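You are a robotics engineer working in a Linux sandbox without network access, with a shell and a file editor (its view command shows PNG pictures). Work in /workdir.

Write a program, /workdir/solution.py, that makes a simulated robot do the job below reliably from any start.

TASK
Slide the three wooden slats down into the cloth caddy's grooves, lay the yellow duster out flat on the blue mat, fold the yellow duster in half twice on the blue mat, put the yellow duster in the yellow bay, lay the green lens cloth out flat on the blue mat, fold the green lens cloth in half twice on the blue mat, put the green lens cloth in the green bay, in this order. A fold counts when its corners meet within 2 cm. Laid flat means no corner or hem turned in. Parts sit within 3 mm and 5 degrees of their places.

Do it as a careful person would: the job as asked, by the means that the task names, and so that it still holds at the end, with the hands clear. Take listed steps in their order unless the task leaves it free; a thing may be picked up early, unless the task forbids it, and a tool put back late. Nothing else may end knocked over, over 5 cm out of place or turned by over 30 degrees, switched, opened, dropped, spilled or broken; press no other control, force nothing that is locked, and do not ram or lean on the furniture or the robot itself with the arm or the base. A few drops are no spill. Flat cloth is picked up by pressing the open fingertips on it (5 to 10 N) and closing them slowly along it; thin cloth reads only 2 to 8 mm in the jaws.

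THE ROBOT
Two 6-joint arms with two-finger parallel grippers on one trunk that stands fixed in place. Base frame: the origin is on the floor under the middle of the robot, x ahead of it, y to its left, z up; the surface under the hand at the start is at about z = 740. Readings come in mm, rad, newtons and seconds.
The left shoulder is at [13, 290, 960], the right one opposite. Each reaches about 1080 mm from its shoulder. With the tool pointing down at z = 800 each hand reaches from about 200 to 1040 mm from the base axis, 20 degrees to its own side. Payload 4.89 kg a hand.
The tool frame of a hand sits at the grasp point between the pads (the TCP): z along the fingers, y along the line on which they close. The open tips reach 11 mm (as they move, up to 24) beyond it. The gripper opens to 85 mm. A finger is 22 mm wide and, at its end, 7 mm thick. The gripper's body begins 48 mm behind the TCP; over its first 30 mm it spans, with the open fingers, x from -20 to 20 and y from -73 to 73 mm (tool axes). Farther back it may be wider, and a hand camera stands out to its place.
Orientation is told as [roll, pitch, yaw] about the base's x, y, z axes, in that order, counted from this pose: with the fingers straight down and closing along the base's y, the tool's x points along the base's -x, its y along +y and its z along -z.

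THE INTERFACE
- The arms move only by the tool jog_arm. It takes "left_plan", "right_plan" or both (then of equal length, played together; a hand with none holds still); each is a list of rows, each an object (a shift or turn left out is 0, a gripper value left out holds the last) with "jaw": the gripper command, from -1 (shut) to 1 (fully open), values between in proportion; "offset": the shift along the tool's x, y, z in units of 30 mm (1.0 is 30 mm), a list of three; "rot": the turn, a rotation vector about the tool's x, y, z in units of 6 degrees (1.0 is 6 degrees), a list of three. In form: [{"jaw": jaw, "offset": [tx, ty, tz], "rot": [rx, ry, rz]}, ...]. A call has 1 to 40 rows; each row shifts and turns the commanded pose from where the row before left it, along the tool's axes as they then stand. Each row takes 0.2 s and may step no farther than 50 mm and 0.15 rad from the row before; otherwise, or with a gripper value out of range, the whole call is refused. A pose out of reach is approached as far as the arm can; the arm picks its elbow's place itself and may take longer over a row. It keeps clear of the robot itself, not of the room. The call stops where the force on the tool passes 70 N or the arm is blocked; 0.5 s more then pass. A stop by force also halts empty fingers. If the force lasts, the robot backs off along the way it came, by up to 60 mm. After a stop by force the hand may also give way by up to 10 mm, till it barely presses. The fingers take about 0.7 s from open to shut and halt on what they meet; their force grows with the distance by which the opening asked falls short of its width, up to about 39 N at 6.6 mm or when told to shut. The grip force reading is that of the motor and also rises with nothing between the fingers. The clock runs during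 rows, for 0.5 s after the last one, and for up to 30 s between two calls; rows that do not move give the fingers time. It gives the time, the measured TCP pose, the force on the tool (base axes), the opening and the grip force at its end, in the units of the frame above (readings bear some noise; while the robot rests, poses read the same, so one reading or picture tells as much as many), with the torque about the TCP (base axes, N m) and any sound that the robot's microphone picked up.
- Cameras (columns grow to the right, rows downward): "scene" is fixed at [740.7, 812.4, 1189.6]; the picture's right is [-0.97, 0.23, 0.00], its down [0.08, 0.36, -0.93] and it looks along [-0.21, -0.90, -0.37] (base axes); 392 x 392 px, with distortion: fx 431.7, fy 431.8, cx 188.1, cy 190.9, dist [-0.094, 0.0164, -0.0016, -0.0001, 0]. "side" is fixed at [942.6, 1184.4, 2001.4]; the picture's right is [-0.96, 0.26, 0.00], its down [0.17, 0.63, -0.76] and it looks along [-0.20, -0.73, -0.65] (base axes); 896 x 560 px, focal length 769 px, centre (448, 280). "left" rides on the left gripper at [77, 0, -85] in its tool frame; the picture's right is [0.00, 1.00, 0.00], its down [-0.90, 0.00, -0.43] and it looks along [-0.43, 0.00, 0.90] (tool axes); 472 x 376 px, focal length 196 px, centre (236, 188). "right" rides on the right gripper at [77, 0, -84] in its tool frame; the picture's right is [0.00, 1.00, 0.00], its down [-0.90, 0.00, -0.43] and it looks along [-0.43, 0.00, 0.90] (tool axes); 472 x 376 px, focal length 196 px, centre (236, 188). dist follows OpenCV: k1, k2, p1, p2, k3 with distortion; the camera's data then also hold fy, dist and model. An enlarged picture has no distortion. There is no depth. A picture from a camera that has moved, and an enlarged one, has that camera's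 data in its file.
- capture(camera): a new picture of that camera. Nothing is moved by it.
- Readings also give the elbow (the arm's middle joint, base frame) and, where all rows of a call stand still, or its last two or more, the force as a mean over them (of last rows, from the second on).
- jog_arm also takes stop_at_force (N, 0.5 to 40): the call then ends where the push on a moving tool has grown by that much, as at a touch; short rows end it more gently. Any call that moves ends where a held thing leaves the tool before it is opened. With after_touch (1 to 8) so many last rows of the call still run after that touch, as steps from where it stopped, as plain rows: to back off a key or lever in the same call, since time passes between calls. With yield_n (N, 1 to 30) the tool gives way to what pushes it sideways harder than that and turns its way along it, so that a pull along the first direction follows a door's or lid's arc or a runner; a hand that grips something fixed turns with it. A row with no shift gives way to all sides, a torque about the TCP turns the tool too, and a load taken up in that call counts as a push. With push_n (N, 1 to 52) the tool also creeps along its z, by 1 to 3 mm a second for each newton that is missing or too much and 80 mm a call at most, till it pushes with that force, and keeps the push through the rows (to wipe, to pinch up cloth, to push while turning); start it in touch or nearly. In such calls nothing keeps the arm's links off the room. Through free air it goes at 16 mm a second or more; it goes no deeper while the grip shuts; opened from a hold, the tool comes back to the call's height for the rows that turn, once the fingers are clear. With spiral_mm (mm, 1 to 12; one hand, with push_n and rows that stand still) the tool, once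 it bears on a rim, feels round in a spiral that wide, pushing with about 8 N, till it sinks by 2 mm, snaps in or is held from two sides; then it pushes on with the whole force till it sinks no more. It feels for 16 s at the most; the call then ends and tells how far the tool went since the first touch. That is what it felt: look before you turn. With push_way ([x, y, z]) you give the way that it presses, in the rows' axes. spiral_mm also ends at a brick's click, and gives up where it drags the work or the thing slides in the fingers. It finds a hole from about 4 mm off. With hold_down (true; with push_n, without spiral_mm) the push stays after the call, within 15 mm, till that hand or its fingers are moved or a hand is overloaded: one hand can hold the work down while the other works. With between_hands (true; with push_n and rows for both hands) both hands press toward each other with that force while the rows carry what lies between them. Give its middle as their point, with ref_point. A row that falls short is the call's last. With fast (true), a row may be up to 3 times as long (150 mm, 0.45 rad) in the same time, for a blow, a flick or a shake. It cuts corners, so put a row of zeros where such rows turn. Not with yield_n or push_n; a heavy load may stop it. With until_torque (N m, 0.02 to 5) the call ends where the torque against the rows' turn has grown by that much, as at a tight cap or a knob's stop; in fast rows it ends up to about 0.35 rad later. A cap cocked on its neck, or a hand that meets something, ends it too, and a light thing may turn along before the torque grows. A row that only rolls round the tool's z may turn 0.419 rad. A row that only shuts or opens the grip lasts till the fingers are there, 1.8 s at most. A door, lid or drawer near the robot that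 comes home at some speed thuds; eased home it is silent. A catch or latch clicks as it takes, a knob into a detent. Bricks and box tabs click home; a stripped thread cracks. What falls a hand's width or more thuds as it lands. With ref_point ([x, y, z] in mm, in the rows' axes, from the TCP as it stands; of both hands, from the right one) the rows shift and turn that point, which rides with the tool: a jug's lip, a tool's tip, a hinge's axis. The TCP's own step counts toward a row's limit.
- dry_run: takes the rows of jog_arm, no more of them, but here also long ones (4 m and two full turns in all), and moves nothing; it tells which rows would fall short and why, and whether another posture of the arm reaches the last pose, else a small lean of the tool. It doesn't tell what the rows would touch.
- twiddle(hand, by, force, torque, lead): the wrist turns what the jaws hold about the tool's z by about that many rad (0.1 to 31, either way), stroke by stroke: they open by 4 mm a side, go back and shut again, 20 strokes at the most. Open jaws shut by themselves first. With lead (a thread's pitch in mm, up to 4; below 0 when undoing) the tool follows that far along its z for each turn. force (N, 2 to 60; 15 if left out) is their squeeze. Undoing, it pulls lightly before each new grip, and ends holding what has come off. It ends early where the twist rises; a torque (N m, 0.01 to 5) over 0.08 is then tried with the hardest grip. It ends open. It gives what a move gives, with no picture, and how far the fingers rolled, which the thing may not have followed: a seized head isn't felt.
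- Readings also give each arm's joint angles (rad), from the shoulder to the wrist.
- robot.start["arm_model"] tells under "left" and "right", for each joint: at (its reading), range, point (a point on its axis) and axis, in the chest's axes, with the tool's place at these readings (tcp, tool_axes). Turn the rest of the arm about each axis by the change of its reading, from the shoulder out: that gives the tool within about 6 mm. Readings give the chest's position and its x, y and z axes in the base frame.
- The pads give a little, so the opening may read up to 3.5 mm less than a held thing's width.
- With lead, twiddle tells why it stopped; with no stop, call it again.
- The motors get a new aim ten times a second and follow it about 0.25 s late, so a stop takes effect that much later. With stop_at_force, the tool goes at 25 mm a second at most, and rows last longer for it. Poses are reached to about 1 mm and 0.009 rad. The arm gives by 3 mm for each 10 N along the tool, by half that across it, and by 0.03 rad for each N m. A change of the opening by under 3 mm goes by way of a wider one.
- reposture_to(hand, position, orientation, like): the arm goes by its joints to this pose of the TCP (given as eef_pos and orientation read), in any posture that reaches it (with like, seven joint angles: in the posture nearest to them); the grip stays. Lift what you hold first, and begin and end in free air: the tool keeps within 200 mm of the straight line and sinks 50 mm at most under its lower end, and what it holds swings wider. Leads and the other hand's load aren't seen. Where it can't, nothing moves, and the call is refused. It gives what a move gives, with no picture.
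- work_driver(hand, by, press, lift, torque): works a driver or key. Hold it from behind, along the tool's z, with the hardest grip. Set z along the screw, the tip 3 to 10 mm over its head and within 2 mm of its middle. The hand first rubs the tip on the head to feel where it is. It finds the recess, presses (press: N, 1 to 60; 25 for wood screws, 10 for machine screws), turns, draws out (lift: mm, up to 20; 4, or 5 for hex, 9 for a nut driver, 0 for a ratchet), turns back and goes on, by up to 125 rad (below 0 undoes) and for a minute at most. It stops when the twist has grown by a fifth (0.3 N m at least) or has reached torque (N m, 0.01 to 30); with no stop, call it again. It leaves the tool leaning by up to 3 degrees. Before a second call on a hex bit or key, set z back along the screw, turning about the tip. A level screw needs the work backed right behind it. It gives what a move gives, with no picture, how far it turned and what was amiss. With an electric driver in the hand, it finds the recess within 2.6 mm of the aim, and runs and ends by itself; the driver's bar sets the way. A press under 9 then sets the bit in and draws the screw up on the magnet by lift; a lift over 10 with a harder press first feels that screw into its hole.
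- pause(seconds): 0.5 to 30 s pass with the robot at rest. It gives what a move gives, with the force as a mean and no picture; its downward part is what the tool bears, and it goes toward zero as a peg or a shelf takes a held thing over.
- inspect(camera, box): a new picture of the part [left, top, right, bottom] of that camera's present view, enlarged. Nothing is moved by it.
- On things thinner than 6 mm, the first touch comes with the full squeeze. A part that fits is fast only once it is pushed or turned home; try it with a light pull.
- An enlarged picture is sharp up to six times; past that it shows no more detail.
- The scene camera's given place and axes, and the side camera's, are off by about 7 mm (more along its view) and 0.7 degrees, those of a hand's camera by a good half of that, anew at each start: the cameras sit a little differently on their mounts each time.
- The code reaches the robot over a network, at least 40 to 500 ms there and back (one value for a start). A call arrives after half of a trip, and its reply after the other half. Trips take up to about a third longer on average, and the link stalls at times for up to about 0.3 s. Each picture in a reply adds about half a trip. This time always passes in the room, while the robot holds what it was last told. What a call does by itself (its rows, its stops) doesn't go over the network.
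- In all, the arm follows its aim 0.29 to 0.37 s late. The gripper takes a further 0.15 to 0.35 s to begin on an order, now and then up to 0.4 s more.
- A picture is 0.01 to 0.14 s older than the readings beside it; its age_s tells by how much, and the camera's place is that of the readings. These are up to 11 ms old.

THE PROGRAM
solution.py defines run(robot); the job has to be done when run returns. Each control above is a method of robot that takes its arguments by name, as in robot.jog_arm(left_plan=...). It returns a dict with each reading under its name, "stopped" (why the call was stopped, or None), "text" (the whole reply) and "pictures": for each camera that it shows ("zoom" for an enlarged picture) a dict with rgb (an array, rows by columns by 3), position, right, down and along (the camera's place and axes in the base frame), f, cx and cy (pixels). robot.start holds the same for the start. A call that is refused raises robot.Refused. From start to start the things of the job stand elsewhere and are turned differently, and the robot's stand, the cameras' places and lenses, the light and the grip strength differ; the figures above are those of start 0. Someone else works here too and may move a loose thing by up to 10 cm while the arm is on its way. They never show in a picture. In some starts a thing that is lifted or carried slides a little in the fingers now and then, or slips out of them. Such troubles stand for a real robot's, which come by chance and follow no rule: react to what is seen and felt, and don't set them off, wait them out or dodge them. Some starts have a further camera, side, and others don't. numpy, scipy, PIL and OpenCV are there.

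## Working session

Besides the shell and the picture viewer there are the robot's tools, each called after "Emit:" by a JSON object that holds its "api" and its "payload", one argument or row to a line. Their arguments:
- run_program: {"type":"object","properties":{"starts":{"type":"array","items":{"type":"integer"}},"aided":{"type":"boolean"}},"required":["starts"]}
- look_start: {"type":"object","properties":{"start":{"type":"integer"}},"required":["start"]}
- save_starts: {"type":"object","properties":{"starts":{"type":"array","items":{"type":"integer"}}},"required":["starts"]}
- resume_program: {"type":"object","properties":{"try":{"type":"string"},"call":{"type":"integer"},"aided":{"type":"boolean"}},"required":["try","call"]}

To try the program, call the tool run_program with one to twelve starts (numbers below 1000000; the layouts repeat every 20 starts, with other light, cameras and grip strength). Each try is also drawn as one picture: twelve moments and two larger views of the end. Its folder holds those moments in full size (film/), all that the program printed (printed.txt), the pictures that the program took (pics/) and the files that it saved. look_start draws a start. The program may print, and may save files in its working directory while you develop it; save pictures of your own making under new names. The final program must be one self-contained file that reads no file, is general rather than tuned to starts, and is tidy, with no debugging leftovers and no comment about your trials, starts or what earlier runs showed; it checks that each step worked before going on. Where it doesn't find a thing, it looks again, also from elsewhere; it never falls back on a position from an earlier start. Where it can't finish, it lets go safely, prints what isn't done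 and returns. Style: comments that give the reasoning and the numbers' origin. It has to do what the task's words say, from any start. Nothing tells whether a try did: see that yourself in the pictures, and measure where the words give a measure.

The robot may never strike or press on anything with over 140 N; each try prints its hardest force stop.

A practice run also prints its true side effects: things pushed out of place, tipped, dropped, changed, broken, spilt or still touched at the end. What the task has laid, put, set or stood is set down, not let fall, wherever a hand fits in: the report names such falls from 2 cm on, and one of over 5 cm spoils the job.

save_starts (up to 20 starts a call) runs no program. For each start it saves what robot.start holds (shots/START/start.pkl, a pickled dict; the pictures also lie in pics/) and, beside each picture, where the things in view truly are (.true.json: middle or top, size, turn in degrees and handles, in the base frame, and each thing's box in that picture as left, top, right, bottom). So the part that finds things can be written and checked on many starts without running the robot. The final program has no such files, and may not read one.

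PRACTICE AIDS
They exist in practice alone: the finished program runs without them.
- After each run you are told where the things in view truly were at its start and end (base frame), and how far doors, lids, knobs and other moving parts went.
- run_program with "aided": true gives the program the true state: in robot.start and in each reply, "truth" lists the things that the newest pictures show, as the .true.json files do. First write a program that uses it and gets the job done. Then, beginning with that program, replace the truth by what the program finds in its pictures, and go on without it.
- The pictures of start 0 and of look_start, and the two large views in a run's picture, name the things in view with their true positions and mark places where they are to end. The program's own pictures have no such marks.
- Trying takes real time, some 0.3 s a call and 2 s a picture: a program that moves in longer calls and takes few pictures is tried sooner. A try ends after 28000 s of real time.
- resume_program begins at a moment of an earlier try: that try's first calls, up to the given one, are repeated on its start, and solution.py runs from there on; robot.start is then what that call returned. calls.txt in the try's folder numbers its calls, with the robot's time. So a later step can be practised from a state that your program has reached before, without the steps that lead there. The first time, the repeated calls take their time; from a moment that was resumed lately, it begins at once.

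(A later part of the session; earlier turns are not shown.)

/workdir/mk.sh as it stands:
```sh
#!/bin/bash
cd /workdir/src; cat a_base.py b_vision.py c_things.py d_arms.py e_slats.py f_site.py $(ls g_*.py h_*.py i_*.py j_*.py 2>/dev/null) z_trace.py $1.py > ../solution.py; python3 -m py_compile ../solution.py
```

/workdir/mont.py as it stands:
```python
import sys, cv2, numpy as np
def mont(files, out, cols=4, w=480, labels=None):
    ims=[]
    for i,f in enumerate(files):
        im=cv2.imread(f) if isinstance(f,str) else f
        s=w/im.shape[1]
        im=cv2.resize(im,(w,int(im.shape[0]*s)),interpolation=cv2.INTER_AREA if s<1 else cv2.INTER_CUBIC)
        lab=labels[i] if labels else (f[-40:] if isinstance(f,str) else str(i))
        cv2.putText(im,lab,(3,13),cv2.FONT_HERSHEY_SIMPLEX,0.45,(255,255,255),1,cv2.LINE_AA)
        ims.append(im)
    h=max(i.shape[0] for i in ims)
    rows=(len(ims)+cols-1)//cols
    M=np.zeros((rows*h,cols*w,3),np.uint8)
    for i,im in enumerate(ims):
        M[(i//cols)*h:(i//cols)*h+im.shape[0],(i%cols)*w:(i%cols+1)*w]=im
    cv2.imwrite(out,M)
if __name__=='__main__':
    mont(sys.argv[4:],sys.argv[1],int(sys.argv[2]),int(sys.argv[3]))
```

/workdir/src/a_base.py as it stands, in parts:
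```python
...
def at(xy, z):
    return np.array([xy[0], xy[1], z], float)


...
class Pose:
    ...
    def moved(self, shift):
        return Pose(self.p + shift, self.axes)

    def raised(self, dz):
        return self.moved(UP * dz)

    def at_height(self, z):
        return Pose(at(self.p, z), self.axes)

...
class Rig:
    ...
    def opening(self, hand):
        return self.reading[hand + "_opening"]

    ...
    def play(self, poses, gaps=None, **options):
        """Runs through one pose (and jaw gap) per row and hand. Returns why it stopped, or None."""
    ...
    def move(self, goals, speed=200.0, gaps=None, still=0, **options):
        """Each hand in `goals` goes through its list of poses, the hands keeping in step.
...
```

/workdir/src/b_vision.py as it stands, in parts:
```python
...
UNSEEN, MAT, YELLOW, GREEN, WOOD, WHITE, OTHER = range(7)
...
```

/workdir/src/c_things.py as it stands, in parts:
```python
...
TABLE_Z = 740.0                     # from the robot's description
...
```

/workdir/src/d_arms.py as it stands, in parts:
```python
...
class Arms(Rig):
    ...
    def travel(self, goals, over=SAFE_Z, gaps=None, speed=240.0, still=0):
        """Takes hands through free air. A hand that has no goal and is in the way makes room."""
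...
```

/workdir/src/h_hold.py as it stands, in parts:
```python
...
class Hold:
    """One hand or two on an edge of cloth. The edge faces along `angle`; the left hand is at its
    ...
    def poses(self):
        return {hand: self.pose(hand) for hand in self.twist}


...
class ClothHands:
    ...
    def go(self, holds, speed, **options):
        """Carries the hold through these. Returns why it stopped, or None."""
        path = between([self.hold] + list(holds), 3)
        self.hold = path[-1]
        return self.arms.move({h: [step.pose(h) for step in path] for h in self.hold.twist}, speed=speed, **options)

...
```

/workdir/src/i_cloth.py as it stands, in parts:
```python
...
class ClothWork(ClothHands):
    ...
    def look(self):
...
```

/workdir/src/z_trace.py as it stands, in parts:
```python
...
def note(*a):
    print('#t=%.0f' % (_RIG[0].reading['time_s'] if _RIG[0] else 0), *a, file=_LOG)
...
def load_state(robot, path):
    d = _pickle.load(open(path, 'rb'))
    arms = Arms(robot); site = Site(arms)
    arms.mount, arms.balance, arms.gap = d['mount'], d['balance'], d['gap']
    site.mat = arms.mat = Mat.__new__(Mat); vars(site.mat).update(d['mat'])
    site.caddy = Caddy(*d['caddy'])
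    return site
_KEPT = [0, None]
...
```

Emit:
{"api": "run_program", "payload": {
  "starts": [0,1,3,6,10,14,16,19]
}}

```text
start 0: the program ran to its end; ended at 559 s after 222 calls; force stops 0; side effects: none; picture: runs/010_start0/film.png
truly, at the start (base frame, mm): cloth caddy middle [635.0, -200.0, 760.0], turned -90.0 degrees; caddy slat middle [497.0, 8.0, 763.0], turned -134.0 degrees; caddy slat middle [701.0, 105.0, 763.0], turned 88.0 degrees; caddy slat middle [633.0, 29.0, 763.0], turned 88.0 degrees; yellow duster middle [554.0, 263.0, 754.0]; blue mat top [670.0, 100.0, 740.0], turned 90.0 degrees; yellow bay top [541.0, -200.0, 744.0], turned 0.0 degrees; green lens cloth middle [592.0, -436.0, 756.0]; green bay top [729.0, -200.0, 744.0], turned 0.0 degrees
truly, at the end (base frame, mm): cloth caddy middle [635.0, -196.0, 760.0], turned -90.0 degrees; caddy slat middle [635.0, -197.0, 767.0], turned 90.0 degrees; caddy slat middle [822.0, -196.0, 767.0], turned 90.0 degrees; caddy slat middle [446.0, -197.0, 767.0], turned 90.0 degrees; yellow duster middle [526.0, -182.0, 769.0]; blue mat top [670.0, 100.0, 740.0], turned 90.0 degrees; yellow bay top [541.0, -197.0, 744.0], turned 0.0 degrees; green lens cloth middle [621.0, 138.0, 744.0]; green bay top [729.0, -196.0, 744.0], turned 0.0 degrees; red t-shirt middle [756.0, 582.0, 774.0]

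start 1: the program crashed; ended at 128 s after 73 calls; force stops 0; side effects: caddy slat1 is still touched; picture: runs/010_start1/film.png
truly, at the start (base frame, mm): cloth caddy middle [675.0, -200.0, 760.0], turned -91.0 degrees; caddy slat middle [531.0, 82.0, 763.0], turned -120.0 degrees; caddy slat middle [659.0, 37.0, 763.0], turned -116.0 degrees; caddy slat middle [820.0, 39.0, 763.0], turned -131.0 degrees; yellow duster middle [605.0, 215.0, 756.0]; blue mat top [720.0, 50.0, 740.0], turned 90.0 degrees; yellow bay top [581.0, -199.0, 744.0], turned -1.0 degrees; green lens cloth middle [642.0, -486.0, 756.0]; green bay top [769.0, -201.0, 744.0], turned -1.0 degrees
truly, at the end (base frame, mm): cloth caddy middle [676.0, -193.0, 760.0], turned -90.0 degrees; caddy slat middle [531.0, 82.0, 763.0], turned -120.0 degrees; caddy slat middle [863.0, -195.0, 827.0], turned 90.0 degrees; caddy slat middle [820.0, 39.0, 763.0], turned -131.0 degrees; yellow duster middle [605.0, 215.0, 756.0]; blue mat top [720.0, 50.0, 740.0], turned 90.0 degrees; yellow bay top [582.0, -194.0, 744.0], turned 0.0 degrees; green lens cloth middle [642.0, -486.0, 756.0]; green bay top [770.0, -193.0, 744.0], turned 0.0 degrees
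Traceback (most recent call last):
  File "solution.py", line 1394, in run
    SlatWork(site).run()
    ~~~~~~~~~~~~~~~~~~^^
  File "solution.py", line 735, in run
    if held is not None and self.insert(held, k):
                            ~~~~~~~~~~~^^^^^^^^^
  File "solution.py", line 841, in insert
    raise Trouble("a slat wouldn't go into its groove")
<run_path>.Trouble: a slat wouldn't go into its groove

start 3: the program crashed; ended at 16 s after 8 calls; force stops 0; side effects: none; picture: runs/010_start3/film.png
truly, at the start (base frame, mm): cloth caddy middle [460.0, -223.0, 760.0], turned -89.0 degrees; caddy slat middle [342.0, 32.0, 763.0], turned 82.0 degrees; caddy slat middle [452.0, 9.0, 763.0], turned -101.0 degrees; caddy slat middle [613.0, -10.0, 763.0], turned -82.0 degrees; yellow duster middle [404.0, 213.0, 754.0]; blue mat top [520.0, 50.0, 740.0], turned 90.0 degrees; yellow bay top [366.0, -225.0, 744.0], turned 1.0 degrees; green lens cloth middle [442.0, -487.0, 756.0]; green bay top [554.0, -222.0, 744.0], turned 1.0 degrees
truly, at the end (base frame, mm): cloth caddy middle [460.0, -223.0, 760.0], turned -89.0 degrees; caddy slat middle [342.0, 32.0, 763.0], turned 82.0 degrees; caddy slat middle [452.0, 9.0, 763.0], turned -101.0 degrees; caddy slat middle [613.0, -10.0, 763.0], turned -82.0 degrees; yellow duster middle [404.0, 213.0, 754.0]; blue mat top [520.0, 50.0, 740.0], turned 90.0 degrees; yellow bay top [366.0, -225.0, 744.0], turned 1.0 degrees; green lens cloth middle [442.0, -487.0, 756.0]; green bay top [554.0, -222.0, 744.0], turned 1.0 degrees
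Traceback (most recent call last):
  File "solution.py", line 1393, in run
    site.locate()
    ~~~~~~~~~~~^^
  File "solution.py", line 871, in locate
    if self.caddy is not None and self.calibrate():
                                  ~~~~~~~~~~~~~~^^
  File "solution.py", line 891, in calibrate
    self.by_hand[hand] += self.caddy_view(hand, *spot)
                          ~~~~~~~~~~~~~~~^^^^^^^^^^^^^
  File "solution.py", line 881, in caddy_view
    self.arms.travel({hand: pose}, still=2)
    ~~~~~~~~~~~~~~~~^^^^^^^^^^^^^^^^^^^^^^^
  File "solution.py", line 581, in travel
    raise Trouble("a free move was stopped: " + stopped)
<run_path>.Trouble: a free move was stopped: a pose was out of reach

start 6: the program crashed; ended at 14 s after 8 calls; force stops 0; side effects: none; picture: runs/010_start6/film.png
truly, at the start (base frame, mm): cloth caddy middle [435.0, -200.0, 760.0], turned -90.0 degrees; caddy slat middle [283.0, -9.0, 763.0], turned -131.0 degrees; caddy slat middle [584.0, 99.0, 763.0], turned 97.0 degrees; caddy slat middle [431.0, 5.0, 763.0], turned 73.0 degrees; yellow duster middle [354.0, 263.0, 754.0]; blue mat top [470.0, 100.0, 740.0], turned 90.0 degrees; yellow bay top [341.0, -200.0, 744.0], turned 0.0 degrees; green lens cloth middle [392.0, -437.0, 756.0]; green bay top [529.0, -200.0, 744.0], turned 0.0 degrees
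truly, at the end (base frame, mm): cloth caddy middle [435.0, -200.0, 760.0], turned -90.0 degrees; caddy slat middle [283.0, -9.0, 763.0], turned -131.0 degrees; caddy slat middle [584.0, 99.0, 763.0], turned 97.0 degrees; caddy slat middle [431.0, 5.0, 763.0], turned 73.0 degrees; yellow duster middle [354.0, 263.0, 754.0]; blue mat top [470.0, 100.0, 740.0], turned 90.0 degrees; yellow bay top [341.0, -200.0, 744.0], turned 0.0 degrees; green lens cloth middle [392.0, -437.0, 756.0]; green bay top [529.0, -200.0, 744.0], turned 0.0 degrees
Traceback (most recent call last):
  File "solution.py", line 1393, in run
    site.locate()
    ~~~~~~~~~~~^^
  File "solution.py", line 871, in locate
    if self.caddy is not None and self.calibrate():
                                  ~~~~~~~~~~~~~~^^
  File "solution.py", line 891, in calibrate
    self.by_hand[hand] += self.caddy_view(hand, *spot)
                          ~~~~~~~~~~~~~~~^^^^^^^^^^^^^
  File "solution.py", line 881, in caddy_view
    self.arms.travel({hand: pose}, still=2)
    ~~~~~~~~~~~~~~~~^^^^^^^^^^^^^^^^^^^^^^^
  File "solution.py", line 581, in travel
    raise Trouble("a free move was stopped: " + stopped)
<run_path>.Trouble: a free move was stopped: a pose was out of reach

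start 10: the program crashed; ended at 12 s after 8 calls; force stops 0; side effects: none; picture: runs/010_start10/film.png
truly, at the start (base frame, mm): cloth caddy middle [498.0, -216.0, 760.0], turned -89.0 degrees; caddy slat middle [599.0, -83.0, 763.0], turned -1.0 degrees; caddy slat middle [323.0, 125.0, 763.0], turned -115.0 degrees; caddy slat middle [503.0, 83.0, 763.0], turned 148.0 degrees; yellow duster middle [409.0, 218.0, 759.0]; blue mat top [520.0, 50.0, 740.0], turned 90.0 degrees; yellow bay top [404.0, -217.0, 744.0], turned 1.0 degrees; green lens cloth middle [442.0, -487.0, 756.0]; green bay top [592.0, -215.0, 744.0], turned 1.0 degrees
truly, at the end (base frame, mm): cloth caddy middle [498.0, -216.0, 760.0], turned -89.0 degrees; caddy slat middle [599.0, -83.0, 763.0], turned -1.0 degrees; caddy slat middle [323.0, 125.0, 763.0], turned -115.0 degrees; caddy slat middle [503.0, 83.0, 763.0], turned 148.0 degrees; yellow duster middle [409.0, 218.0, 759.0]; blue mat top [520.0, 50.0, 740.0], turned 90.0 degrees; yellow bay top [404.0, -217.0, 744.0], turned 1.0 degrees; green lens cloth middle [442.0, -487.0, 756.0]; green bay top [592.0, -215.0, 744.0], turned 1.0 degrees
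Traceback (most recent call last):
  File "solution.py", line 1393, in run
    site.locate()
    ~~~~~~~~~~~^^
  File "solution.py", line 871, in locate
    if self.caddy is not None and self.calibrate():
                                  ~~~~~~~~~~~~~~^^
  File "solution.py", line 891, in calibrate
    self.by_hand[hand] += self.caddy_view(hand, *spot)
                          ~~~~~~~~~~~~~~~^^^^^^^^^^^^^
  File "solution.py", line 881, in caddy_view
    self.arms.travel({hand: pose}, still=2)
    ~~~~~~~~~~~~~~~~^^^^^^^^^^^^^^^^^^^^^^^
  File "solution.py", line 581, in travel
    raise Trouble("a free move was stopped: " + stopped)
<run_path>.Trouble: a free move was stopped: a pose was out of reach

start 14: the program ran to its end; ended at 626 s after 254 calls; force stops 0; side effects: none; picture: runs/010_start14/film.png
truly, at the start (base frame, mm): cloth caddy middle [535.0, -200.0, 760.0], turned -90.0 degrees; caddy slat middle [462.0, -59.0, 763.0], turned -11.0 degrees; caddy slat middle [495.0, 155.0, 763.0], turned -93.0 degrees; caddy slat middle [610.0, 99.0, 763.0], turned 47.0 degrees; yellow duster middle [453.0, 265.0, 756.0]; blue mat top [570.0, 100.0, 740.0], turned 90.0 degrees; yellow bay top [441.0, -200.0, 744.0], turned 0.0 degrees; green lens cloth middle [492.0, -437.0, 756.0]; green bay top [629.0, -200.0, 744.0], turned 0.0 degrees
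truly, at the end (base frame, mm): cloth caddy middle [535.0, -200.0, 760.0], turned -90.0 degrees; caddy slat middle [723.0, -200.0, 767.0], turned -90.0 degrees; caddy slat middle [347.0, -199.0, 767.0], turned 90.0 degrees; caddy slat middle [535.0, -200.0, 767.0], turned -90.0 degrees; yellow duster middle [434.0, -205.0, 766.0]; blue mat top [570.0, 100.0, 740.0], turned 90.0 degrees; yellow bay top [441.0, -200.0, 744.0], turned 0.0 degrees; green lens cloth middle [492.0, -437.0, 756.0]; green bay top [629.0, -200.0, 744.0], turned 0.0 degrees; red t-shirt middle [656.0, 582.0, 774.0]

start 16: the program ran to its end; ended at 541 s after 232 calls; force stops 0; side effects: none; picture: runs/010_start16/film.png
truly, at the start (base frame, mm): cloth caddy middle [648.0, -171.0, 760.0], turned -90.0 degrees; caddy slat middle [546.0, 68.0, 763.0], turned -102.0 degrees; caddy slat middle [785.0, -13.0, 763.0], turned 172.0 degrees; caddy slat middle [697.0, 108.0, 763.0], turned 52.0 degrees; yellow duster middle [554.0, 263.0, 754.0]; blue mat top [670.0, 100.0, 740.0], turned 90.0 degrees; yellow bay top [554.0, -172.0, 744.0], turned 0.0 degrees; green lens cloth middle [592.0, -437.0, 756.0]; green bay top [742.0, -171.0, 744.0], turned 0.0 degrees
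truly, at the end (base frame, mm): cloth caddy middle [650.0, -166.0, 760.0], turned -90.0 degrees; caddy slat middle [838.0, -165.0, 767.0], turned 90.0 degrees; caddy slat middle [462.0, -168.0, 767.0], turned 90.0 degrees; caddy slat middle [650.0, -167.0, 767.0], turned -89.0 degrees; yellow duster middle [546.0, -151.0, 771.0]; blue mat top [670.0, 100.0, 740.0], turned 90.0 degrees; yellow bay top [556.0, -167.0, 744.0], turned 0.0 degrees; green lens cloth middle [687.0, 210.0, 745.0]; green bay top [744.0, -165.0, 744.0], turned 0.0 degrees; red t-shirt middle [756.0, 581.0, 774.0]; orange t-shirt middle [973.0, 592.0, 771.0]

start 19: the program crashed; ended at 13 s after 8 calls; force stops 0; side effects: none; picture: runs/010_start19/film.png
truly, at the start (base frame, mm): cloth caddy middle [435.0, -250.0, 760.0], turned -90.0 degrees; caddy slat middle [303.0, 49.0, 763.0], turned 48.0 degrees; caddy slat middle [403.0, -38.0, 763.0], turned -82.0 degrees; caddy slat middle [496.0, -25.0, 763.0], turned -73.0 degrees; yellow duster middle [356.0, 213.0, 755.0]; blue mat top [470.0, 50.0, 740.0], turned 90.0 degrees; yellow bay top [341.0, -250.0, 744.0], turned 0.0 degrees; green lens cloth middle [392.0, -487.0, 756.0]; green bay top [529.0, -250.0, 744.0], turned 0.0 degrees
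truly, at the end (base frame, mm): cloth caddy middle [435.0, -250.0, 760.0], turned -90.0 degrees; caddy slat middle [303.0, 49.0, 763.0], turned 48.0 degrees; caddy slat middle [403.0, -38.0, 763.0], turned -82.0 degrees; caddy slat middle [496.0, -25.0, 763.0], turned -73.0 degrees; yellow duster middle [356.0, 213.0, 755.0]; blue mat top [470.0, 50.0, 740.0], turned 90.0 degrees; yellow bay top [341.0, -250.0, 744.0], turned 0.0 degrees; green lens cloth middle [392.0, -487.0, 756.0]; green bay top [529.0, -250.0, 744.0], turned 0.0 degrees
Traceback (most recent call last):
  File "solution.py", line 1393, in run
    site.locate()
    ~~~~~~~~~~~^^
  File "solution.py", line 871, in locate
    if self.caddy is not None and self.calibrate():
                                  ~~~~~~~~~~~~~~^^
  File "solution.py", line 891, in calibrate
    self.by_hand[hand] += self.caddy_view(hand, *spot)
                          ~~~~~~~~~~~~~~~^^^^^^^^^^^^^
  File "solution.py", line 881, in caddy_view
    self.arms.travel({hand: pose}, still=2)
    ~~~~~~~~~~~~~~~~^^^^^^^^^^^^^^^^^^^^^^^
  File "solution.py", line 581, in travel
    raise Trouble("a free move was stopped: " + stopped)
<run_path>.Trouble: a free move was stopped: a pose was out of reach
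```

```bash
cd /workdir; cat > lg.sh <<'E'
#!/bin/bash
# notes only, short
grep '^#' /workdir/runs/$1/log.txt | sed 's/np.float64//g; s/array//g; s/\([0-9]\.[0-9][0-9]\)[0-9]*/\1/g' | cut -c2-${2:-200}
E
chmod +x lg.sh; for s in 3 6 10 19; do tail -1 runs/010_start$s/log.txt | cut -c1-420; done; ./lg.sh 010_start1 110; grep -v '^#' runs/010_start1/log.txt | sed -n '19,27p' | cut -c1-200
```

```text
   t=15.5 w=17 l n15 p[ 478.9 -222.7  966.9] e[22.7 47.2 17.9] F[ 0.2 -0.2 -0.1] o85.4 |   left hand out of reach, approached as far as the arm can: row 11 (row 11: the arm would meet the other arm; short by 29.0 mm and 0.087 rad)
   t=13.8 w=16 l n15 p[ 463.9 -206.4  964.1] e[22.6 40.9 15.1] F[ 0.5 -0.2  0.5] o85.2 |   left hand out of reach, approached as far as the arm can: row 11 (row 11: the arm would meet the other arm; short by 24.0 mm and 0.07 rad)
   t=12.2 w=15 l n15 p[ 496.7 -255.4  952.3] e[1.5 6.1 3.3] F[ 0.  -1.1 -0.6] o85.5 |   left hand out of reach, approached as far as the arm can: row 13 (row 13: the arm would meet the other arm; short by 7.0 mm and 0.017 rad)
   t=12.4 w=15 l n16 p[ 475.1 -216.2  974.8] e[39.1 84.4 25.8] F[-0.1  0.6  0.3] o85.2 |   left hand out of reach, approached as far as the arm can: row 11 (row 11: the arm would meet the other arm; short by 27.0 mm and 0.07 rad)
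t=35 calibrated right [ 675.3 -199.6] -0.68 [-1.7 -3.5 -1.5] [ 0.2 -0.3 -0.1] 0.22
t=35 calibrated left [ 675.3 -199.6] -0.68 [-1.3 -6.2 -6.1] [-0.4 -0.1  0.1] 0.38
t=51 bias [0.2 0.2 3.7]
t=59 held (([ 0.8, -0.3,  1.8]), ([ 0. , -0.4,  0. ]))
t=59 caddy [ 675.4 -199.8] -0.62 0.12
t=69 seat 1 2.9 False
t=72 held (([ 1.1, -0.4,  1.9]), ([ 0. , -0.2, -0. ]))
t=72 caddy [ 675.7 -198.7] -0.29 0.22
t=83 seat 1 2.9 False
t=86 held (([ 1.3, -0.3, -0.3]), ([ 0. ,  1.2, -0.1]))
t=86 caddy [ 676.3 -196.8] -0.44 0.18
t=97 seat 1 2.8 False
t=100 held (([ 0.6, -0.3,  1.7]), ([-0. , -0.4,  0. ]))
t=100 caddy [ 676.2 -195.9] -0.1 0.25
t=111 seat 1 3.0 False
t=114 held (([ 0.8, -0.3,  1.6]), ([-0. , -0.5,  0. ]))
t=114 caddy [ 676.1 -194.6] 0.11 0.25
t=125 seat 1 2.9 False
   t=66.4 w=85 r n12 p[ 863.1 -202.1  812. ] e[-0.3 -0.1 -0.4] F[ 0.   1.1 -0.6] o12.0 |  {'stop_at_force': 12} 
   t=68.9 w=88 r n7 p[ 862.8 -202.   789.3] e[-0.6  0.3  7.9] F[ 0.2 -0.2  1.2] o12.0 |  {'stop_at_force': 12} stopped in row 7 (right hand): the force on the tool changed by as much as was asked; the
   t=71.5 w=92 r n9 p[ 863.5 -202.5  849.1] e[ 0.1 -0.   0. ] F[-0.4 -0.7 -0.4] o12.0 |   
   t=73.9 w=96 r n3 p[ 864.1 -199.4  829.9] e[ 0.4  0.9 -0.2] F[-0.3  0.5 -0.7] o12.0 |   
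   t=75.0 w=97 r n1 p[ 863.4 -200.6  829.7] e[-0.3 -0.3 -0.4] F[-0.2 -0.5 -0.4] o12.0 |   
   t=76.0 w=98 r n1 p[ 863.3 -201.   830.4] e[-0.4 -0.7  0.3] F[ 0.   0.  -0.9] o12.0 |   
   t=77.1 w=100 r n1 p[ 863.8 -199.4  830.2] e[0.1 0.9 0.1] F[ 1.1 -0.1 -1.1] o12.0 |   
   t=80.3 w=104 r n12 p[ 864.4 -199.4  812.4] e[ 0.7  0.4 -0. ] F[-0.3  0.8  0.2] o12.0 |  {'stop_at_force': 12} 
   t=82.8 w=108 r n7 p[ 864.9 -198.4  789.3] e[1.2 1.7 7.9] F[-0.9  0.1  0.6] o12.0 |  {'stop_at_force': 12} stopped in row 7 (right hand): the force on the tool changed by as much as was asked; the c
```

```bash
cd /workdir; ./lg.sh 010_start0 125 | grep -v -e calib -e caddy; python3 mont.py v/a.png 5 380 $(ls runs/010_start0/o*.png runs/010_start16/o*.png)
```

```text
t=47 bias [ 0.3 -0.6  3. ]
t=52 held (([0.2, 0.5, 0.2]), ([-0. , -1.4,  0. ]))
t=61 seat 1 0.2 False
t=76 bias [0.6 0.6 3.7]
t=83 held (([ 0.8, -0.6, -3.4]), ([-0. ,  1.6,  0.1]))
t=92 seat 0 -0.2 False
t=106 bias [-0.9  0.   4. ]
t=111 held (([-0. ,  0.1, -2.8]), ([-0. , -0.1,  0. ]))
t=122 seat -1 0.0 False
t=125 SLATS DONE
t=132 spot [592. 130.] 215.5
t=136 outline 26201.0 186 181 0.77 [0.8, 0.5, 1.0, 2.7, 2.0]
t=136 choice 232 [([540.8, 164.7]), ([533.4, 323.4])] 260.0 {'middle': ([537.1, 244. , 740. ]), 'angle': 0.04, 'span': 158.9
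t=151 pinched [0.0, 2.4]
t=160 outline 26307.0 190 181 0.76 [2.2, 0.4, 0.4, 1.6]
t=160 choice 167 [([540.4, 161.9]), ([530. , 324.8])] 260.0 {'middle': ([535.2, 243.3, 740. ]), 'angle': 0.06, 'span': 163.2
t=177 pinched [1.7, 2.8]
t=193 outline 21188.0 214 140 0.70 [0.9, 0.7]
t=193 choice 6 [([509. ,  76.5]), ([562.4,  99.3])] 328.02 {'middle': ([535.7,  87.9, 740. ]), 'angle': -1.16, 'span': 58.07
t=210 pinched [3.3, 3.5]
t=216 stretched 59 3.5 stopped in row 4 (left hand): the force on the tool changed by as much as was asked; the commanded po
t=230 outline 27449.0 268 159 0.64 [2.2, 2.4]
t=230 choice -54 [([533.5, 146.2]), ([587. , 167.1])] 328.02 {'middle': ([560.2, 156.6, 740. ]), 'angle': -1.19, 'span': 57.
t=248 pinched [3.7, 7.3]
t=255 stretched 65 1.6 stopped in row 5 (left hand): the force on the tool changed by as much as was asked; the commanded po
t=268 outline 27779.0 247 186 0.60 [2.3, 1.7]
t=268 choice -12 [([542.2, 135.7]), ([599.8, 216.4])] 328.02 {'middle': ([571., 176., 740.]), 'angle': -0.61, 'span': 99.11,
t=285 pinched [5.9, 2.4]
t=291 stretched 103 1.9 stopped in row 4 (right hand): the force on the tool changed by as much as was asked; the commanded 
t=305 outline 40913.0 232 213 0.82 [0.5, 1.8, 1.0]
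t=305 choice 125 [([556.8,  34.3]), ([680. ,  51.8])] 328.02 {'middle': ([618.4,  43. , 740. ]), 'angle': -1.42, 'span': 124
t=320 pinched [2.0, 1.9]
t=327 stretched 129 2.4 stopped in row 5 (right hand): the force on the tool changed by as much as was asked; the commanded 
t=337 TROUBLE it couldn't be laid flat
t=356 pinched [3.3]
t=372 spot [592. 130.] 215.5
t=376 outline 20285.0 243 132 0.63 [4.2, 0.9]
t=376 choice -88 [([ 493.7, -445. ])] 328.02 {'middle': ([ 493.7, -445. ,  740. ]), 'angle': -0.35, 'span': 0.0, 'twist': {'
t=389 pinched [0.3]
t=396 outline 20994.0 245 136 0.63 [4.0, 0.9]
t=396 choice -88 [([ 491.8, -447.7])] 328.02 {'middle': ([ 491.8, -447.7,  740. ]), 'angle': 2.95, 'span': 0.0, 'twist': {'r
t=408 pinched [2.2]
t=427 outline 24166.0 279 132 0.65 [1.3, 4.6, 1.1]
t=427 choice 82 [([499.9, 156.8]), ([635.7, 147.2])] 328.02 {'middle': ([567.8, 152. , 740. ]), 'angle': 1.50, 'span': 136.1
t=445 pinched [8.2, 4.3]
t=452 stretched 139 1.6 stopped in row 4 (left hand): the force on the tool changed by as much as was asked; the commanded p
t=467 outline 25431.0 301 126 0.67 [1.8]
t=467 choice -135 [([722.5, -22.4])] 328.02 {'middle': ([722.5, -22.4, 740. ]), 'angle': -1.45, 'span': 0.0, 'twist': {'righ
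t=479 pinched [1.6]
t=492 outline 15576.0 193 109 0.73 [1.2]
t=492 choice 42 [([574.8, 150.1]), ([553. ,  45.1])] 328.02 {'middle': ([563.9,  97.6, 740. ]), 'angle': -0.20, 'span': 107.
t=509 pinched [7.4, 2.7]
t=515 stretched 125 2.4 stopped in row 7 (left hand): the force on the tool changed by as much as was asked; the commanded p
t=529 outline 28013.0 279 150 0.67 [0.7, 3.7, 3.9, 2.3]
t=529 choice 197 [([599.7,  54. ]), ([739.1, 196. ])] 260.0 {'middle': ([669.4, 125. , 740. ]), 'angle': -0.77, 'span': 198.
t=543 pinched [6.2, 2.5]
t=549 stretched 215 1.4 stopped in row 8 (left hand): the force on the tool changed by as much as was asked; the commanded p
t=559 TROUBLE it couldn't be laid flat
```

View /workdir/v/a.png

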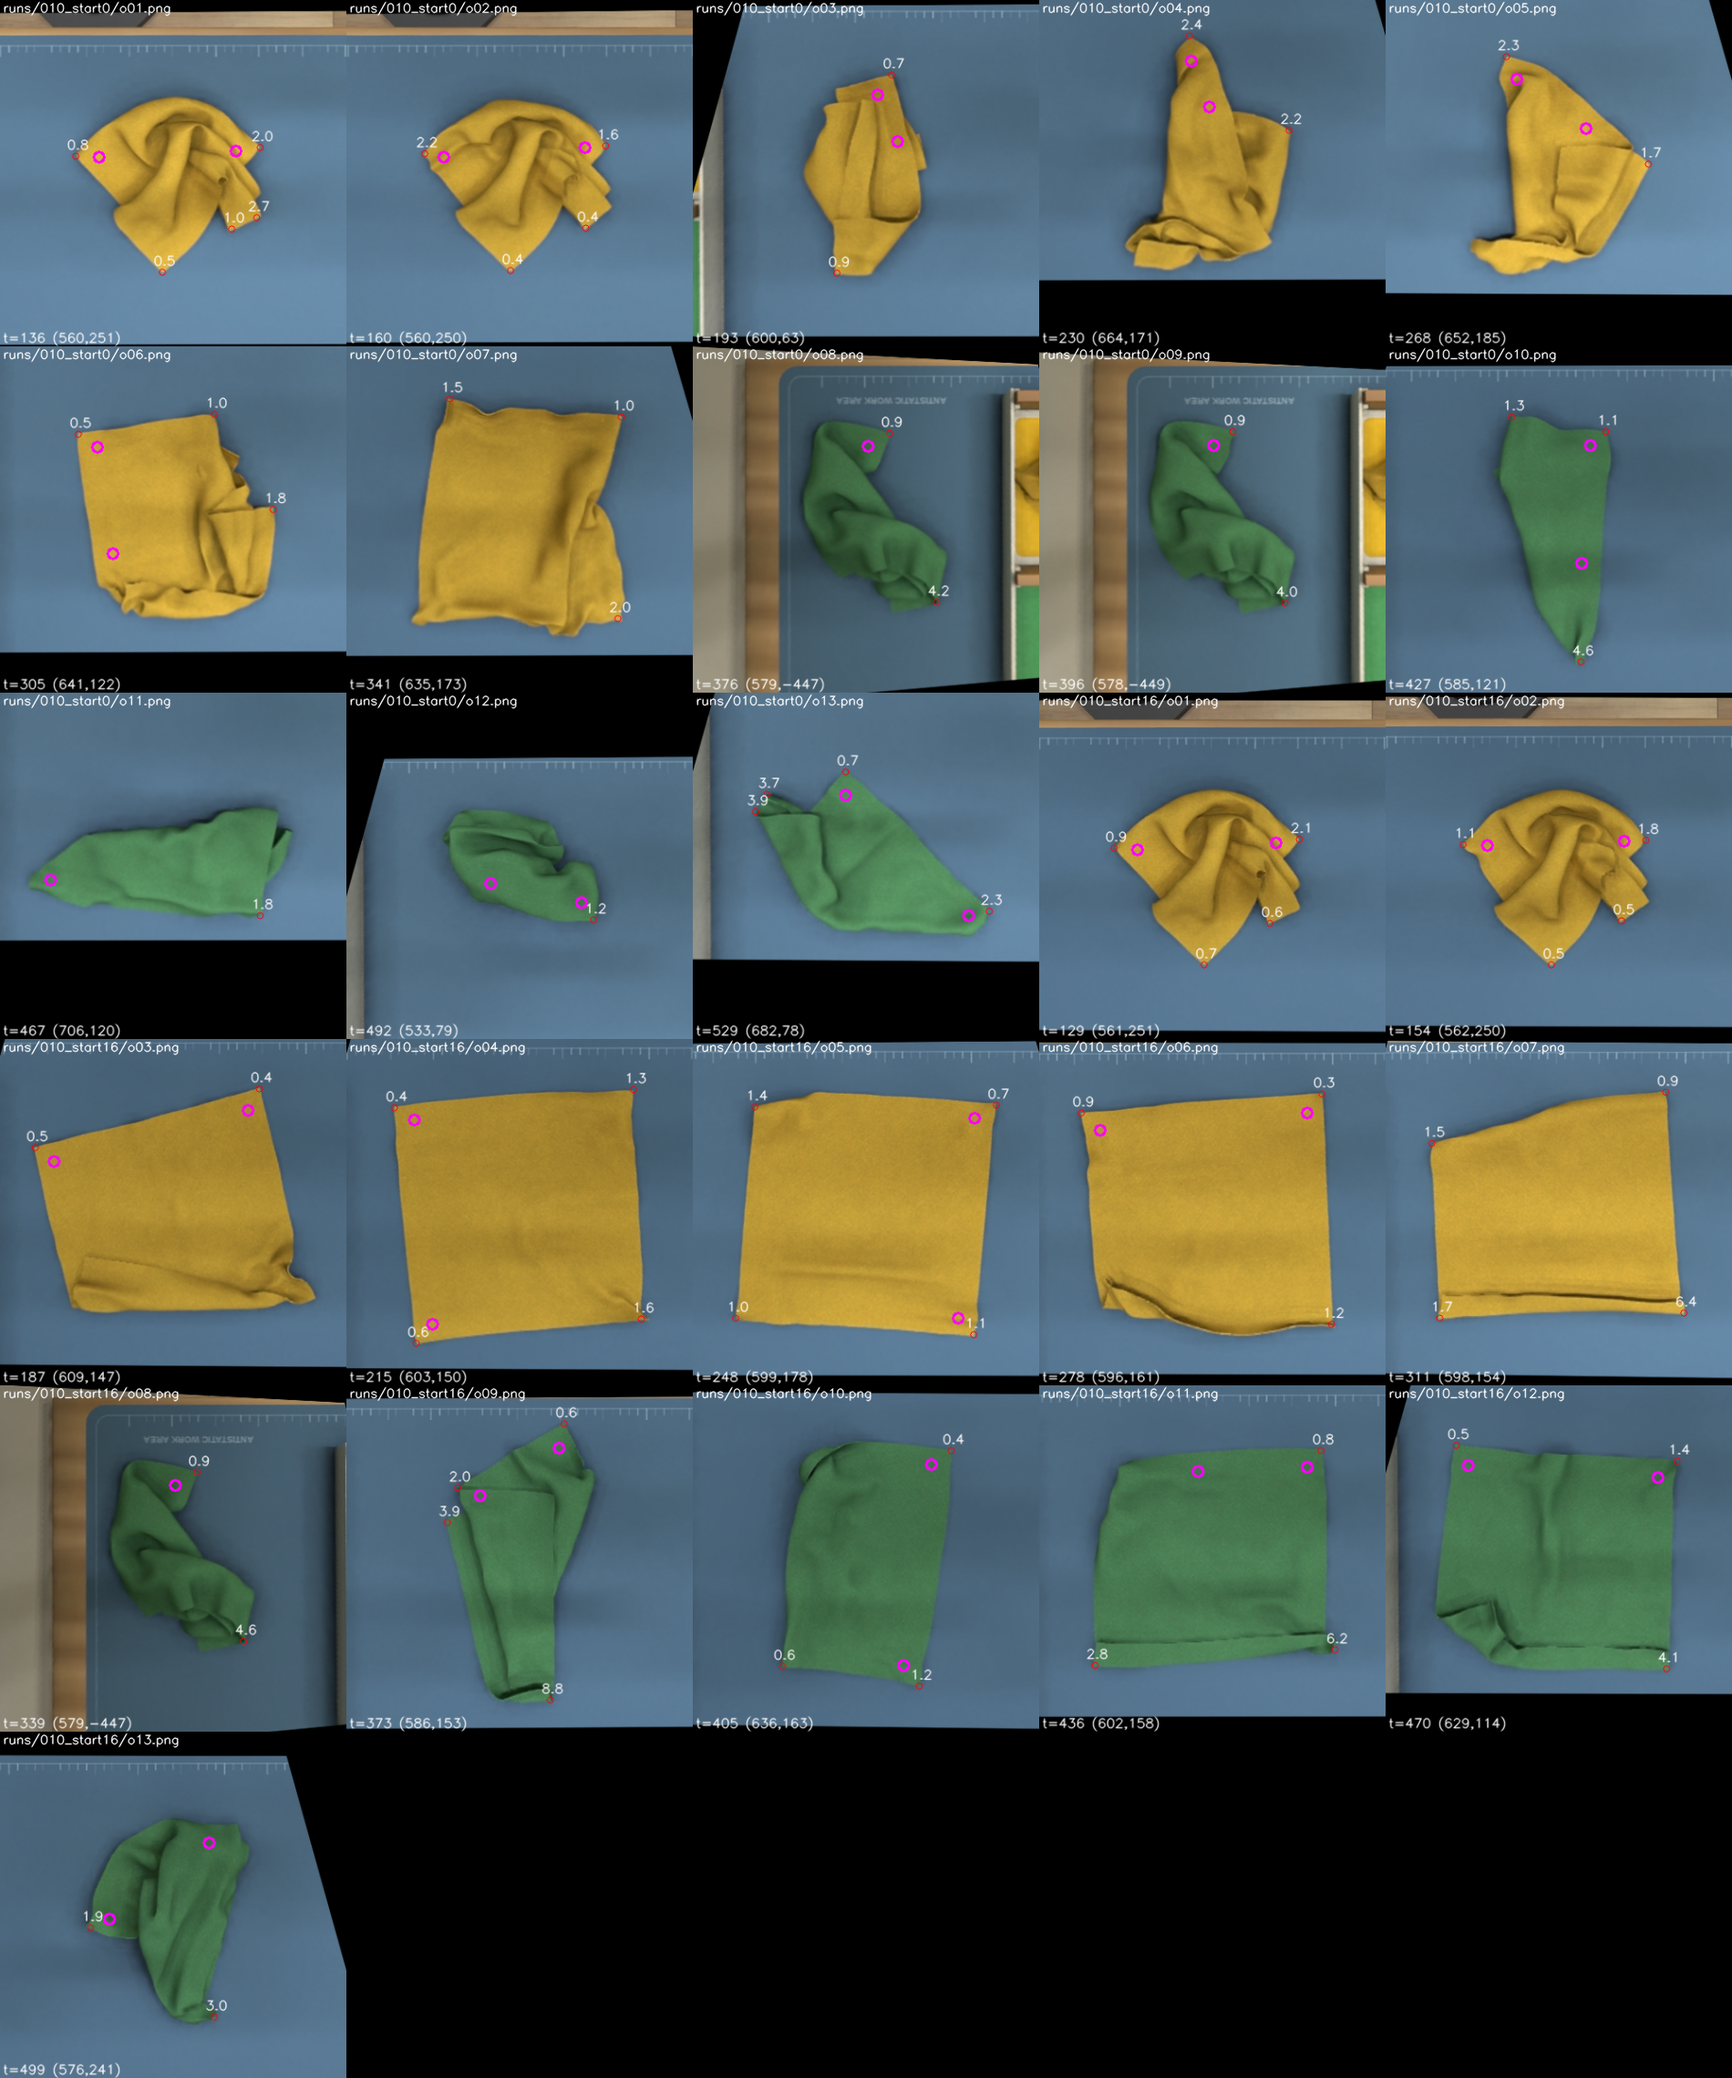

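```bash
cd /workdir; ./lg.sh 010_start16 90 | grep -e outline -e pinched -e stretched | tr '\n' ';'; echo; grep push_n runs/010_start16/log.txt | head -2 | cut -c1-200;  grep -B1 push_n runs/010_start16/log.txt | head -1 | cut -c1-200; awk '$2>210 && $2<218' runs/010_start16/calls.txt; ./lg.sh 010_start14 120 | tail -12; grep -h -B1 "meet" runs/010_start{3,6,19}/log.txt | cut -c1-170
```

```text
t=129 outline 26624.0 188 182 0.77 [0.9, 0.7, 0.6, 2.1];t=146 pinched [0.0, 3.3];t=154 outline 26847.0 192 185 0.75 [1.1, 0.5, 0.5, 1.8];t=167 pinched [1.5, 2.4];t=175 stretched 220 2.4 stopped in row 20 (left hand): the force on the tool changed by a;t=187 outline 60361.0 275 253 0.86 [0.5, 0.4];t=198 pinched [1.7, 2.3];t=203 stretched 246 2.5 stopped in row 7 (left hand): the force on the tool changed by as;t=215 outline 73260.0 278 277 0.95 [0.4, 0.6, 1.6, 1.3];t=229 pinched [1.9, 1.5];t=236 stretched 251 2.8 stopped in row 7 (left hand): the force on the tool changed by as;t=248 outline 73198.0 279 275 0.95 [1.4, 1.0, 1.1, 0.7];t=260 pinched [2.4, 1.5];t=266 stretched 235 1.9 stopped in row 4 (left hand): the force on the tool changed by as;t=278 outline 69958.0 280 273 0.91 [0.9, 1.2, 0.3];t=293 pinched [2.0, 2.9];t=299 stretched 275 2.1 stopped in row 12 (left hand): the force on the tool changed by a;t=322 pinched [1.8];t=339 outline 20294.0 243 132 0.63 [4.6, 0.9];t=355 pinched [2.3];t=373 outline 33570.0 326 159 0.64 [2.0, 3.9, 8.8, 0.6];t=385 pinched [1.7, 2.0];t=391 stretched 121 2.2 stopped in row 7 (left hand): the force on the tool changed by as;t=405 outline 44924.0 275 177 0.92 [0.6, 1.2, 0.4];t=418 pinched [2.0, 2.5];t=424 stretched 240 2.2 stopped in row 4 (left hand): the force on the tool changed by as;t=436 outline 61930.0 278 243 0.91 [2.8, 6.2, 0.8];t=452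 pinched [5.2, 2.3];t=457 stretched 130 2.5 stopped in row 3 (left hand): the force on the tool changed by as;t=470 outline 63120.0 273 252 0.91 [0.5, 4.1, 1.4];t=485 pinched [1.4, 3.5];t=499 outline 26425.0 235 166 0.67 [1.9, 3.0];t=523 pinched [7.7, 5.6];t=532 stretched 204 2.4 stopped in row 20 (left hand): the force on the tool changed by a;
   t=145.5 w=222 l n15 p[538.  324.2 767.9] e[ 3.6 -0.2 -0.1] F[ 1.8 -2.   6.7] o0.0 | r n15 p[543.9 162.2 767.4] e[-1.   1.5 -2.3] F[0.3 0.1 7.7] o3.3 |  {'push_n': 7.0} 
   t=167.1 w=277 l n15 p[532.7 325.4 766.9] e[-0.5  0.2 -1.1] F[0.3 0.1 7.3] o1.5 | r n15 p[542.3 163.6 767.8] e[ 0.2 -0.5 -1.9] F[-0.8 -1.2  7.2] o2.4 |  {'push_n': 7.0} 
   t=136.6 w=190 l n7 p[536.8 324.9 767.9] e[ 2.4  0.5 -0.1] F[0.1 1.7 6.1] o29.8 | r n7 p[544.2 161.4 769.6] e[-0.7  0.7 -0.1] F[ 0.5 -0.2  0.7] o29.7 |   
112 211.4 s jog_arm
113 215.1 s jog_arm
114 215.2 s inspect
t=524 outline 20329.0 244 133 0.63 [4.3, 1.0]
t=524 choice -91 [([ 389.3, -448.1])] 328.02 {'middle': ([ 389.3, -448.1,  740. ]), 'angle': -1.83, 'span': 0.0, 'twist
t=532 pinched [30.2]
t=558 spot [571. 124.] 215.22
t=563 outline 20325.0 243 132 0.63 [4.5, 0.9]
t=563 choice -88 [([ 389.4, -448. ])] 328.02 {'middle': ([ 389.4, -448. ,  740. ]), 'angle': -1.83, 'span': 0.0, 'twist
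t=571 pinched [30.2]
t=598 spot [571. 124.] 215.22
t=603 outline 20319.0 243 133 0.63 [4.3, 1.0]
t=603 choice -89 [([ 389.2, -448. ])] 328.02 {'middle': ([ 389.2, -448. ,  740. ]), 'angle': -1.85, 'span': 0.0, 'twist
t=611 pinched [30.2]
t=626 TROUBLE it couldn't be laid flat
   t=12.1 w=14 r n8 p[ 430.3 -311.4 1079.6] e[ 0.3 -1.4 -0.4] F[-0.5 -0.2 -0.1] o85.4 |   
   t=15.5 w=17 l n15 p[ 478.9 -222.7  966.9] e[22.7 47.2 17.9] F[ 0.2 -0.2 -0.1] o85.4 |   left hand out of reach, approached as far as the arm can: row 11 (row 11: the a
--
   t=10.6 w=13 r n8 p[ 429.4 -308.7 1079.6] e[-0.6  1.3 -0.4] F[ 0.3  0.4 -0.7] o85.1 |   
   t=13.8 w=16 l n15 p[ 463.9 -206.4  964.1] e[22.6 40.9 15.1] F[ 0.5 -0.2  0.5] o85.2 |   left hand out of reach, approached as far as the arm can: row 11 (row 11: the a
--
   t=9.3 w=13 r n8 p[ 431.3 -312.3 1080.1] e[ 1.3 -2.3  0.1] F[ 1.4  0.  -0.1] o85.2 |   
   t=12.4 w=15 l n16 p[ 475.1 -216.2  974.8] e[39.1 84.4 25.8] F[-0.1  0.6  0.3] o85.2 |   left hand out of reach, approached as far as the arm can: row 11 (row 11: the a
```

```bash
cd /workdir; grep -v '^#' runs/010_start14/log.txt | grep -B2 push_n | tail -3 | cut -c1-330
sed -i 's/^CLOTH_SIZE = .*/CLOTH_SIZE = {YELLOW: (278.0, 278.0), GREEN: (278.0, 278.0)}/' src/i_cloth.py
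cat >> src/z_trace.py <<'E'
TIPBOX = (171, 160, 301, 264)
def shot(arms, hand, name, box=TIPBOX):
    p = arms.robot.inspect(camera=hand, box=list(box))['pictures']['zoom']['rgb']
    _KEPT[0] += 1
    cv2.imwrite('o%02d_%s.png' % (_KEPT[0], name), np.clip(p[..., ::-1] * 1.3, 0, 255).astype(np.uint8))
def guarded(f):
    def run(robot):
        import traceback
        try: f(robot)
        except Exception as e:
            note('EXC', traceback.format_exc()); print('EXC', repr(e)[:150])
    return run
E
cat > src/exp7.py <<'E'
@guarded
def run(robot):
    site=load_state(robot,'/workdir/runs/010_start16/slats.pkl'); arms=site.arms
    w=ClothWork(site,YELLOW); w.near=np.array([603,150.])
    h='left'
    def ramp(a,b,rate,**opt):
        n=max(1,int(abs(a-b)/3.3)); per=max(1,round(abs(a-b)/n/rate/0.2))
        gaps=[g for g in np.linspace(a,b,n+1)[1:] for _ in range(per)]+[b]*4
        rows=[arms.aim[h].moved(arms.aim[h].axes[:,0]*0.05*(i%2)) for i in range(len(gaps))]
        arms.play({h:rows},{h:gaps},**opt)
    spots=[(520,90),(520,210),(600,90),(600,210),(680,90),(680,210)]
    for xy,(gap,rate,force,lean) in zip(spots,((30,16,7,0),(30,6,7,0),(20,8,7,0),(40,16,7,0),(30,8,10,0),(30,8,7,0.35))):
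        hold=Hold(at(xy,TABLE_Z),0,0,{h:0},{h:lean})
        w.hold=hold.at_height(40); arms.travel(w.hold.poses(),over=800,gaps={h:gap})
        w.go([hold.at_height(3)],speed=60)
        arms.play({h:[arms.aim[h]]*2},push_n=force)
        ramp(gap,0,rate,push_n=force)
        note('pinch',gap,rate,force,lean,arms.opening(h),arms.reading[h+'_gripper_force'])
        shot(arms,h,'p%d_%d_%d'%(gap,rate,force))
        base=arms.aim[h]
        arms.move({h:base.raised(25)},speed=60); shot(arms,h,'up'); note('up',arms.opening(h))
        arms.move({h:base.raised(2)},speed=60)
        ramp(0,gap+4,16,push_n=4)
        arms.move({h:base.raised(25)},speed=60); shot(arms,h,'rel')
    w.look()
E
./mk.sh exp7
```

```text
   t=607.0 w=1006 r n8 p[ 383.5 -446.6  846.5] e[-1.1  0.1  0.8] F[ 0.7 -0.5  0.3] o30.2 |   
   t=609.3 w=1008 r n7 p[ 383.1 -447.1  777. ] e[-1.5 -0.4  7.3] F[ 0.3 -0.4 -0.2] o30.2 |   right hand out of reach, approached as far as the arm can: row 6 (row 6: the arm would meet the robot's body; short by 4.0 mm and 0.0 rad)
   t=610.6 w=1010 r n15 p[ 383.  -447.2  776.1] e[-0.1 -0.1 -0.9] F[ 0.4 -1.1  0.3] o30.2 |  {'push_n': 7.0} right hand out of reach, approached as far as the arm can: row 1 (row 1: the arm would meet the robot's body; short by 0.0 mm and 0.0 rad)
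```

Emit:
{"api": "resume_program", "payload": {
  "try": "010_start16",
  "call": 114
}}

```text
start 16: the program ran to its end; ended at 366 s after 70 calls; force stops 0; side effects: none; picture: runs/011_start16/film.png
truly, at the start (base frame, mm): cloth caddy middle [648.0, -171.0, 760.0], turned -90.0 degrees; caddy slat middle [546.0, 68.0, 763.0], turned -102.0 degrees; caddy slat middle [785.0, -13.0, 763.0], turned 172.0 degrees; caddy slat middle [697.0, 108.0, 763.0], turned 52.0 degrees; yellow duster middle [554.0, 263.0, 754.0]; blue mat top [670.0, 100.0, 740.0], turned 90.0 degrees; yellow bay top [554.0, -172.0, 744.0], turned 0.0 degrees; green lens cloth middle [592.0, -437.0, 756.0]; green bay top [742.0, -171.0, 744.0], turned 0.0 degrees
truly, at the end (base frame, mm): cloth caddy middle [650.0, -166.0, 760.0], turned -90.0 degrees; caddy slat middle [838.0, -165.0, 767.0], turned 90.0 degrees; caddy slat middle [462.0, -168.0, 767.0], turned 90.0 degrees; caddy slat middle [650.0, -166.0, 767.0], turned -90.0 degrees; yellow duster middle [563.0, 33.0, 750.0]; blue mat top [670.0, 100.0, 740.0], turned 90.0 degrees; yellow bay top [556.0, -166.0, 744.0], turned 0.0 degrees; green lens cloth middle [592.0, -437.0, 756.0]; green bay top [744.0, -165.0, 744.0], turned 0.0 degrees
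```

```bash
cd /workdir; ./lg.sh 011_start16 | tr '\n' ';'; echo; sed -n 1,10p runs/011_start16/log.txt | cut -c1-130; cd runs/011_start16; python3 ../../mont.py ../../v/a.png 6 300 o*.png
```

```text
t=245 pinch 30 16 7 0 3.5 5.6;t=246 up 3.5;t=268 pinch 30 6 7 0 0.1 28.3;t=269 up 0.1;t=286 pinch 20 8 7 0 1.6 34.0;t=287 up 1.3;t=308 pinch 40 16 7 0 0.2 28.7;t=310 up 0.2;t=327 pinch 30 8 10 0 2.4 0.1;t=328 up 2.4;t=351 pinch 30 8 7 0.35 1.8 0.1;t=353 up 0.2;
   t=232.4 w=407 l n13 p[521.4  89.5 803.3] e[ 1.4 -0.5 -0.7] F[-0.1 -0.2  0.6] o30.2 |   
   t=233.9 w=411 l n4 p[521.6  89.3 767.5] e[ 1.6 -0.7  0.5] F[0.9 1.3 1.3] o30.2 |   
   t=234.9 w=415 l n2 p[521.7  89.5 766.6] e[ 1.7 -0.5 -0.4] F[-0.1 -0.2  5. ] o30.2 |  {'push_n': 7} 
   t=245.0 w=453 l n13 p[522.   89.2 767.4] e[ 0.3 -0.3  0.8] F[-0.   0.4  7.2] o3.5 |  {'push_n': 7} 
#t=245 pinch 30 16 7 0 3.5 5.6
   t=246.4 w=459 l n3 p[521.3  90.2 790.1] e[-0.7  1.  -2.3] F[0.  0.5 0.9] o3.5 |   
#t=246 up 3.5
   t=247.7 w=463 l n2 p[521.8  89.2 768.1] e[-0.2  0.  -1.3] F[0. 0. 3.] o3.5 |   
   t=251.3 w=474 l n14 p[522.5  88.8 766.7] e[ 0.5 -0.4 -2.7] F[0.3 0.6 3.2] o34.0 |  {'push_n': 4} 
   t=252.6 w=477 l n3 p[521.2  89.6 791.4] e[-0.8  0.4 -1. ] F[-0.7  0.3  0.4] o34.0 |   
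```

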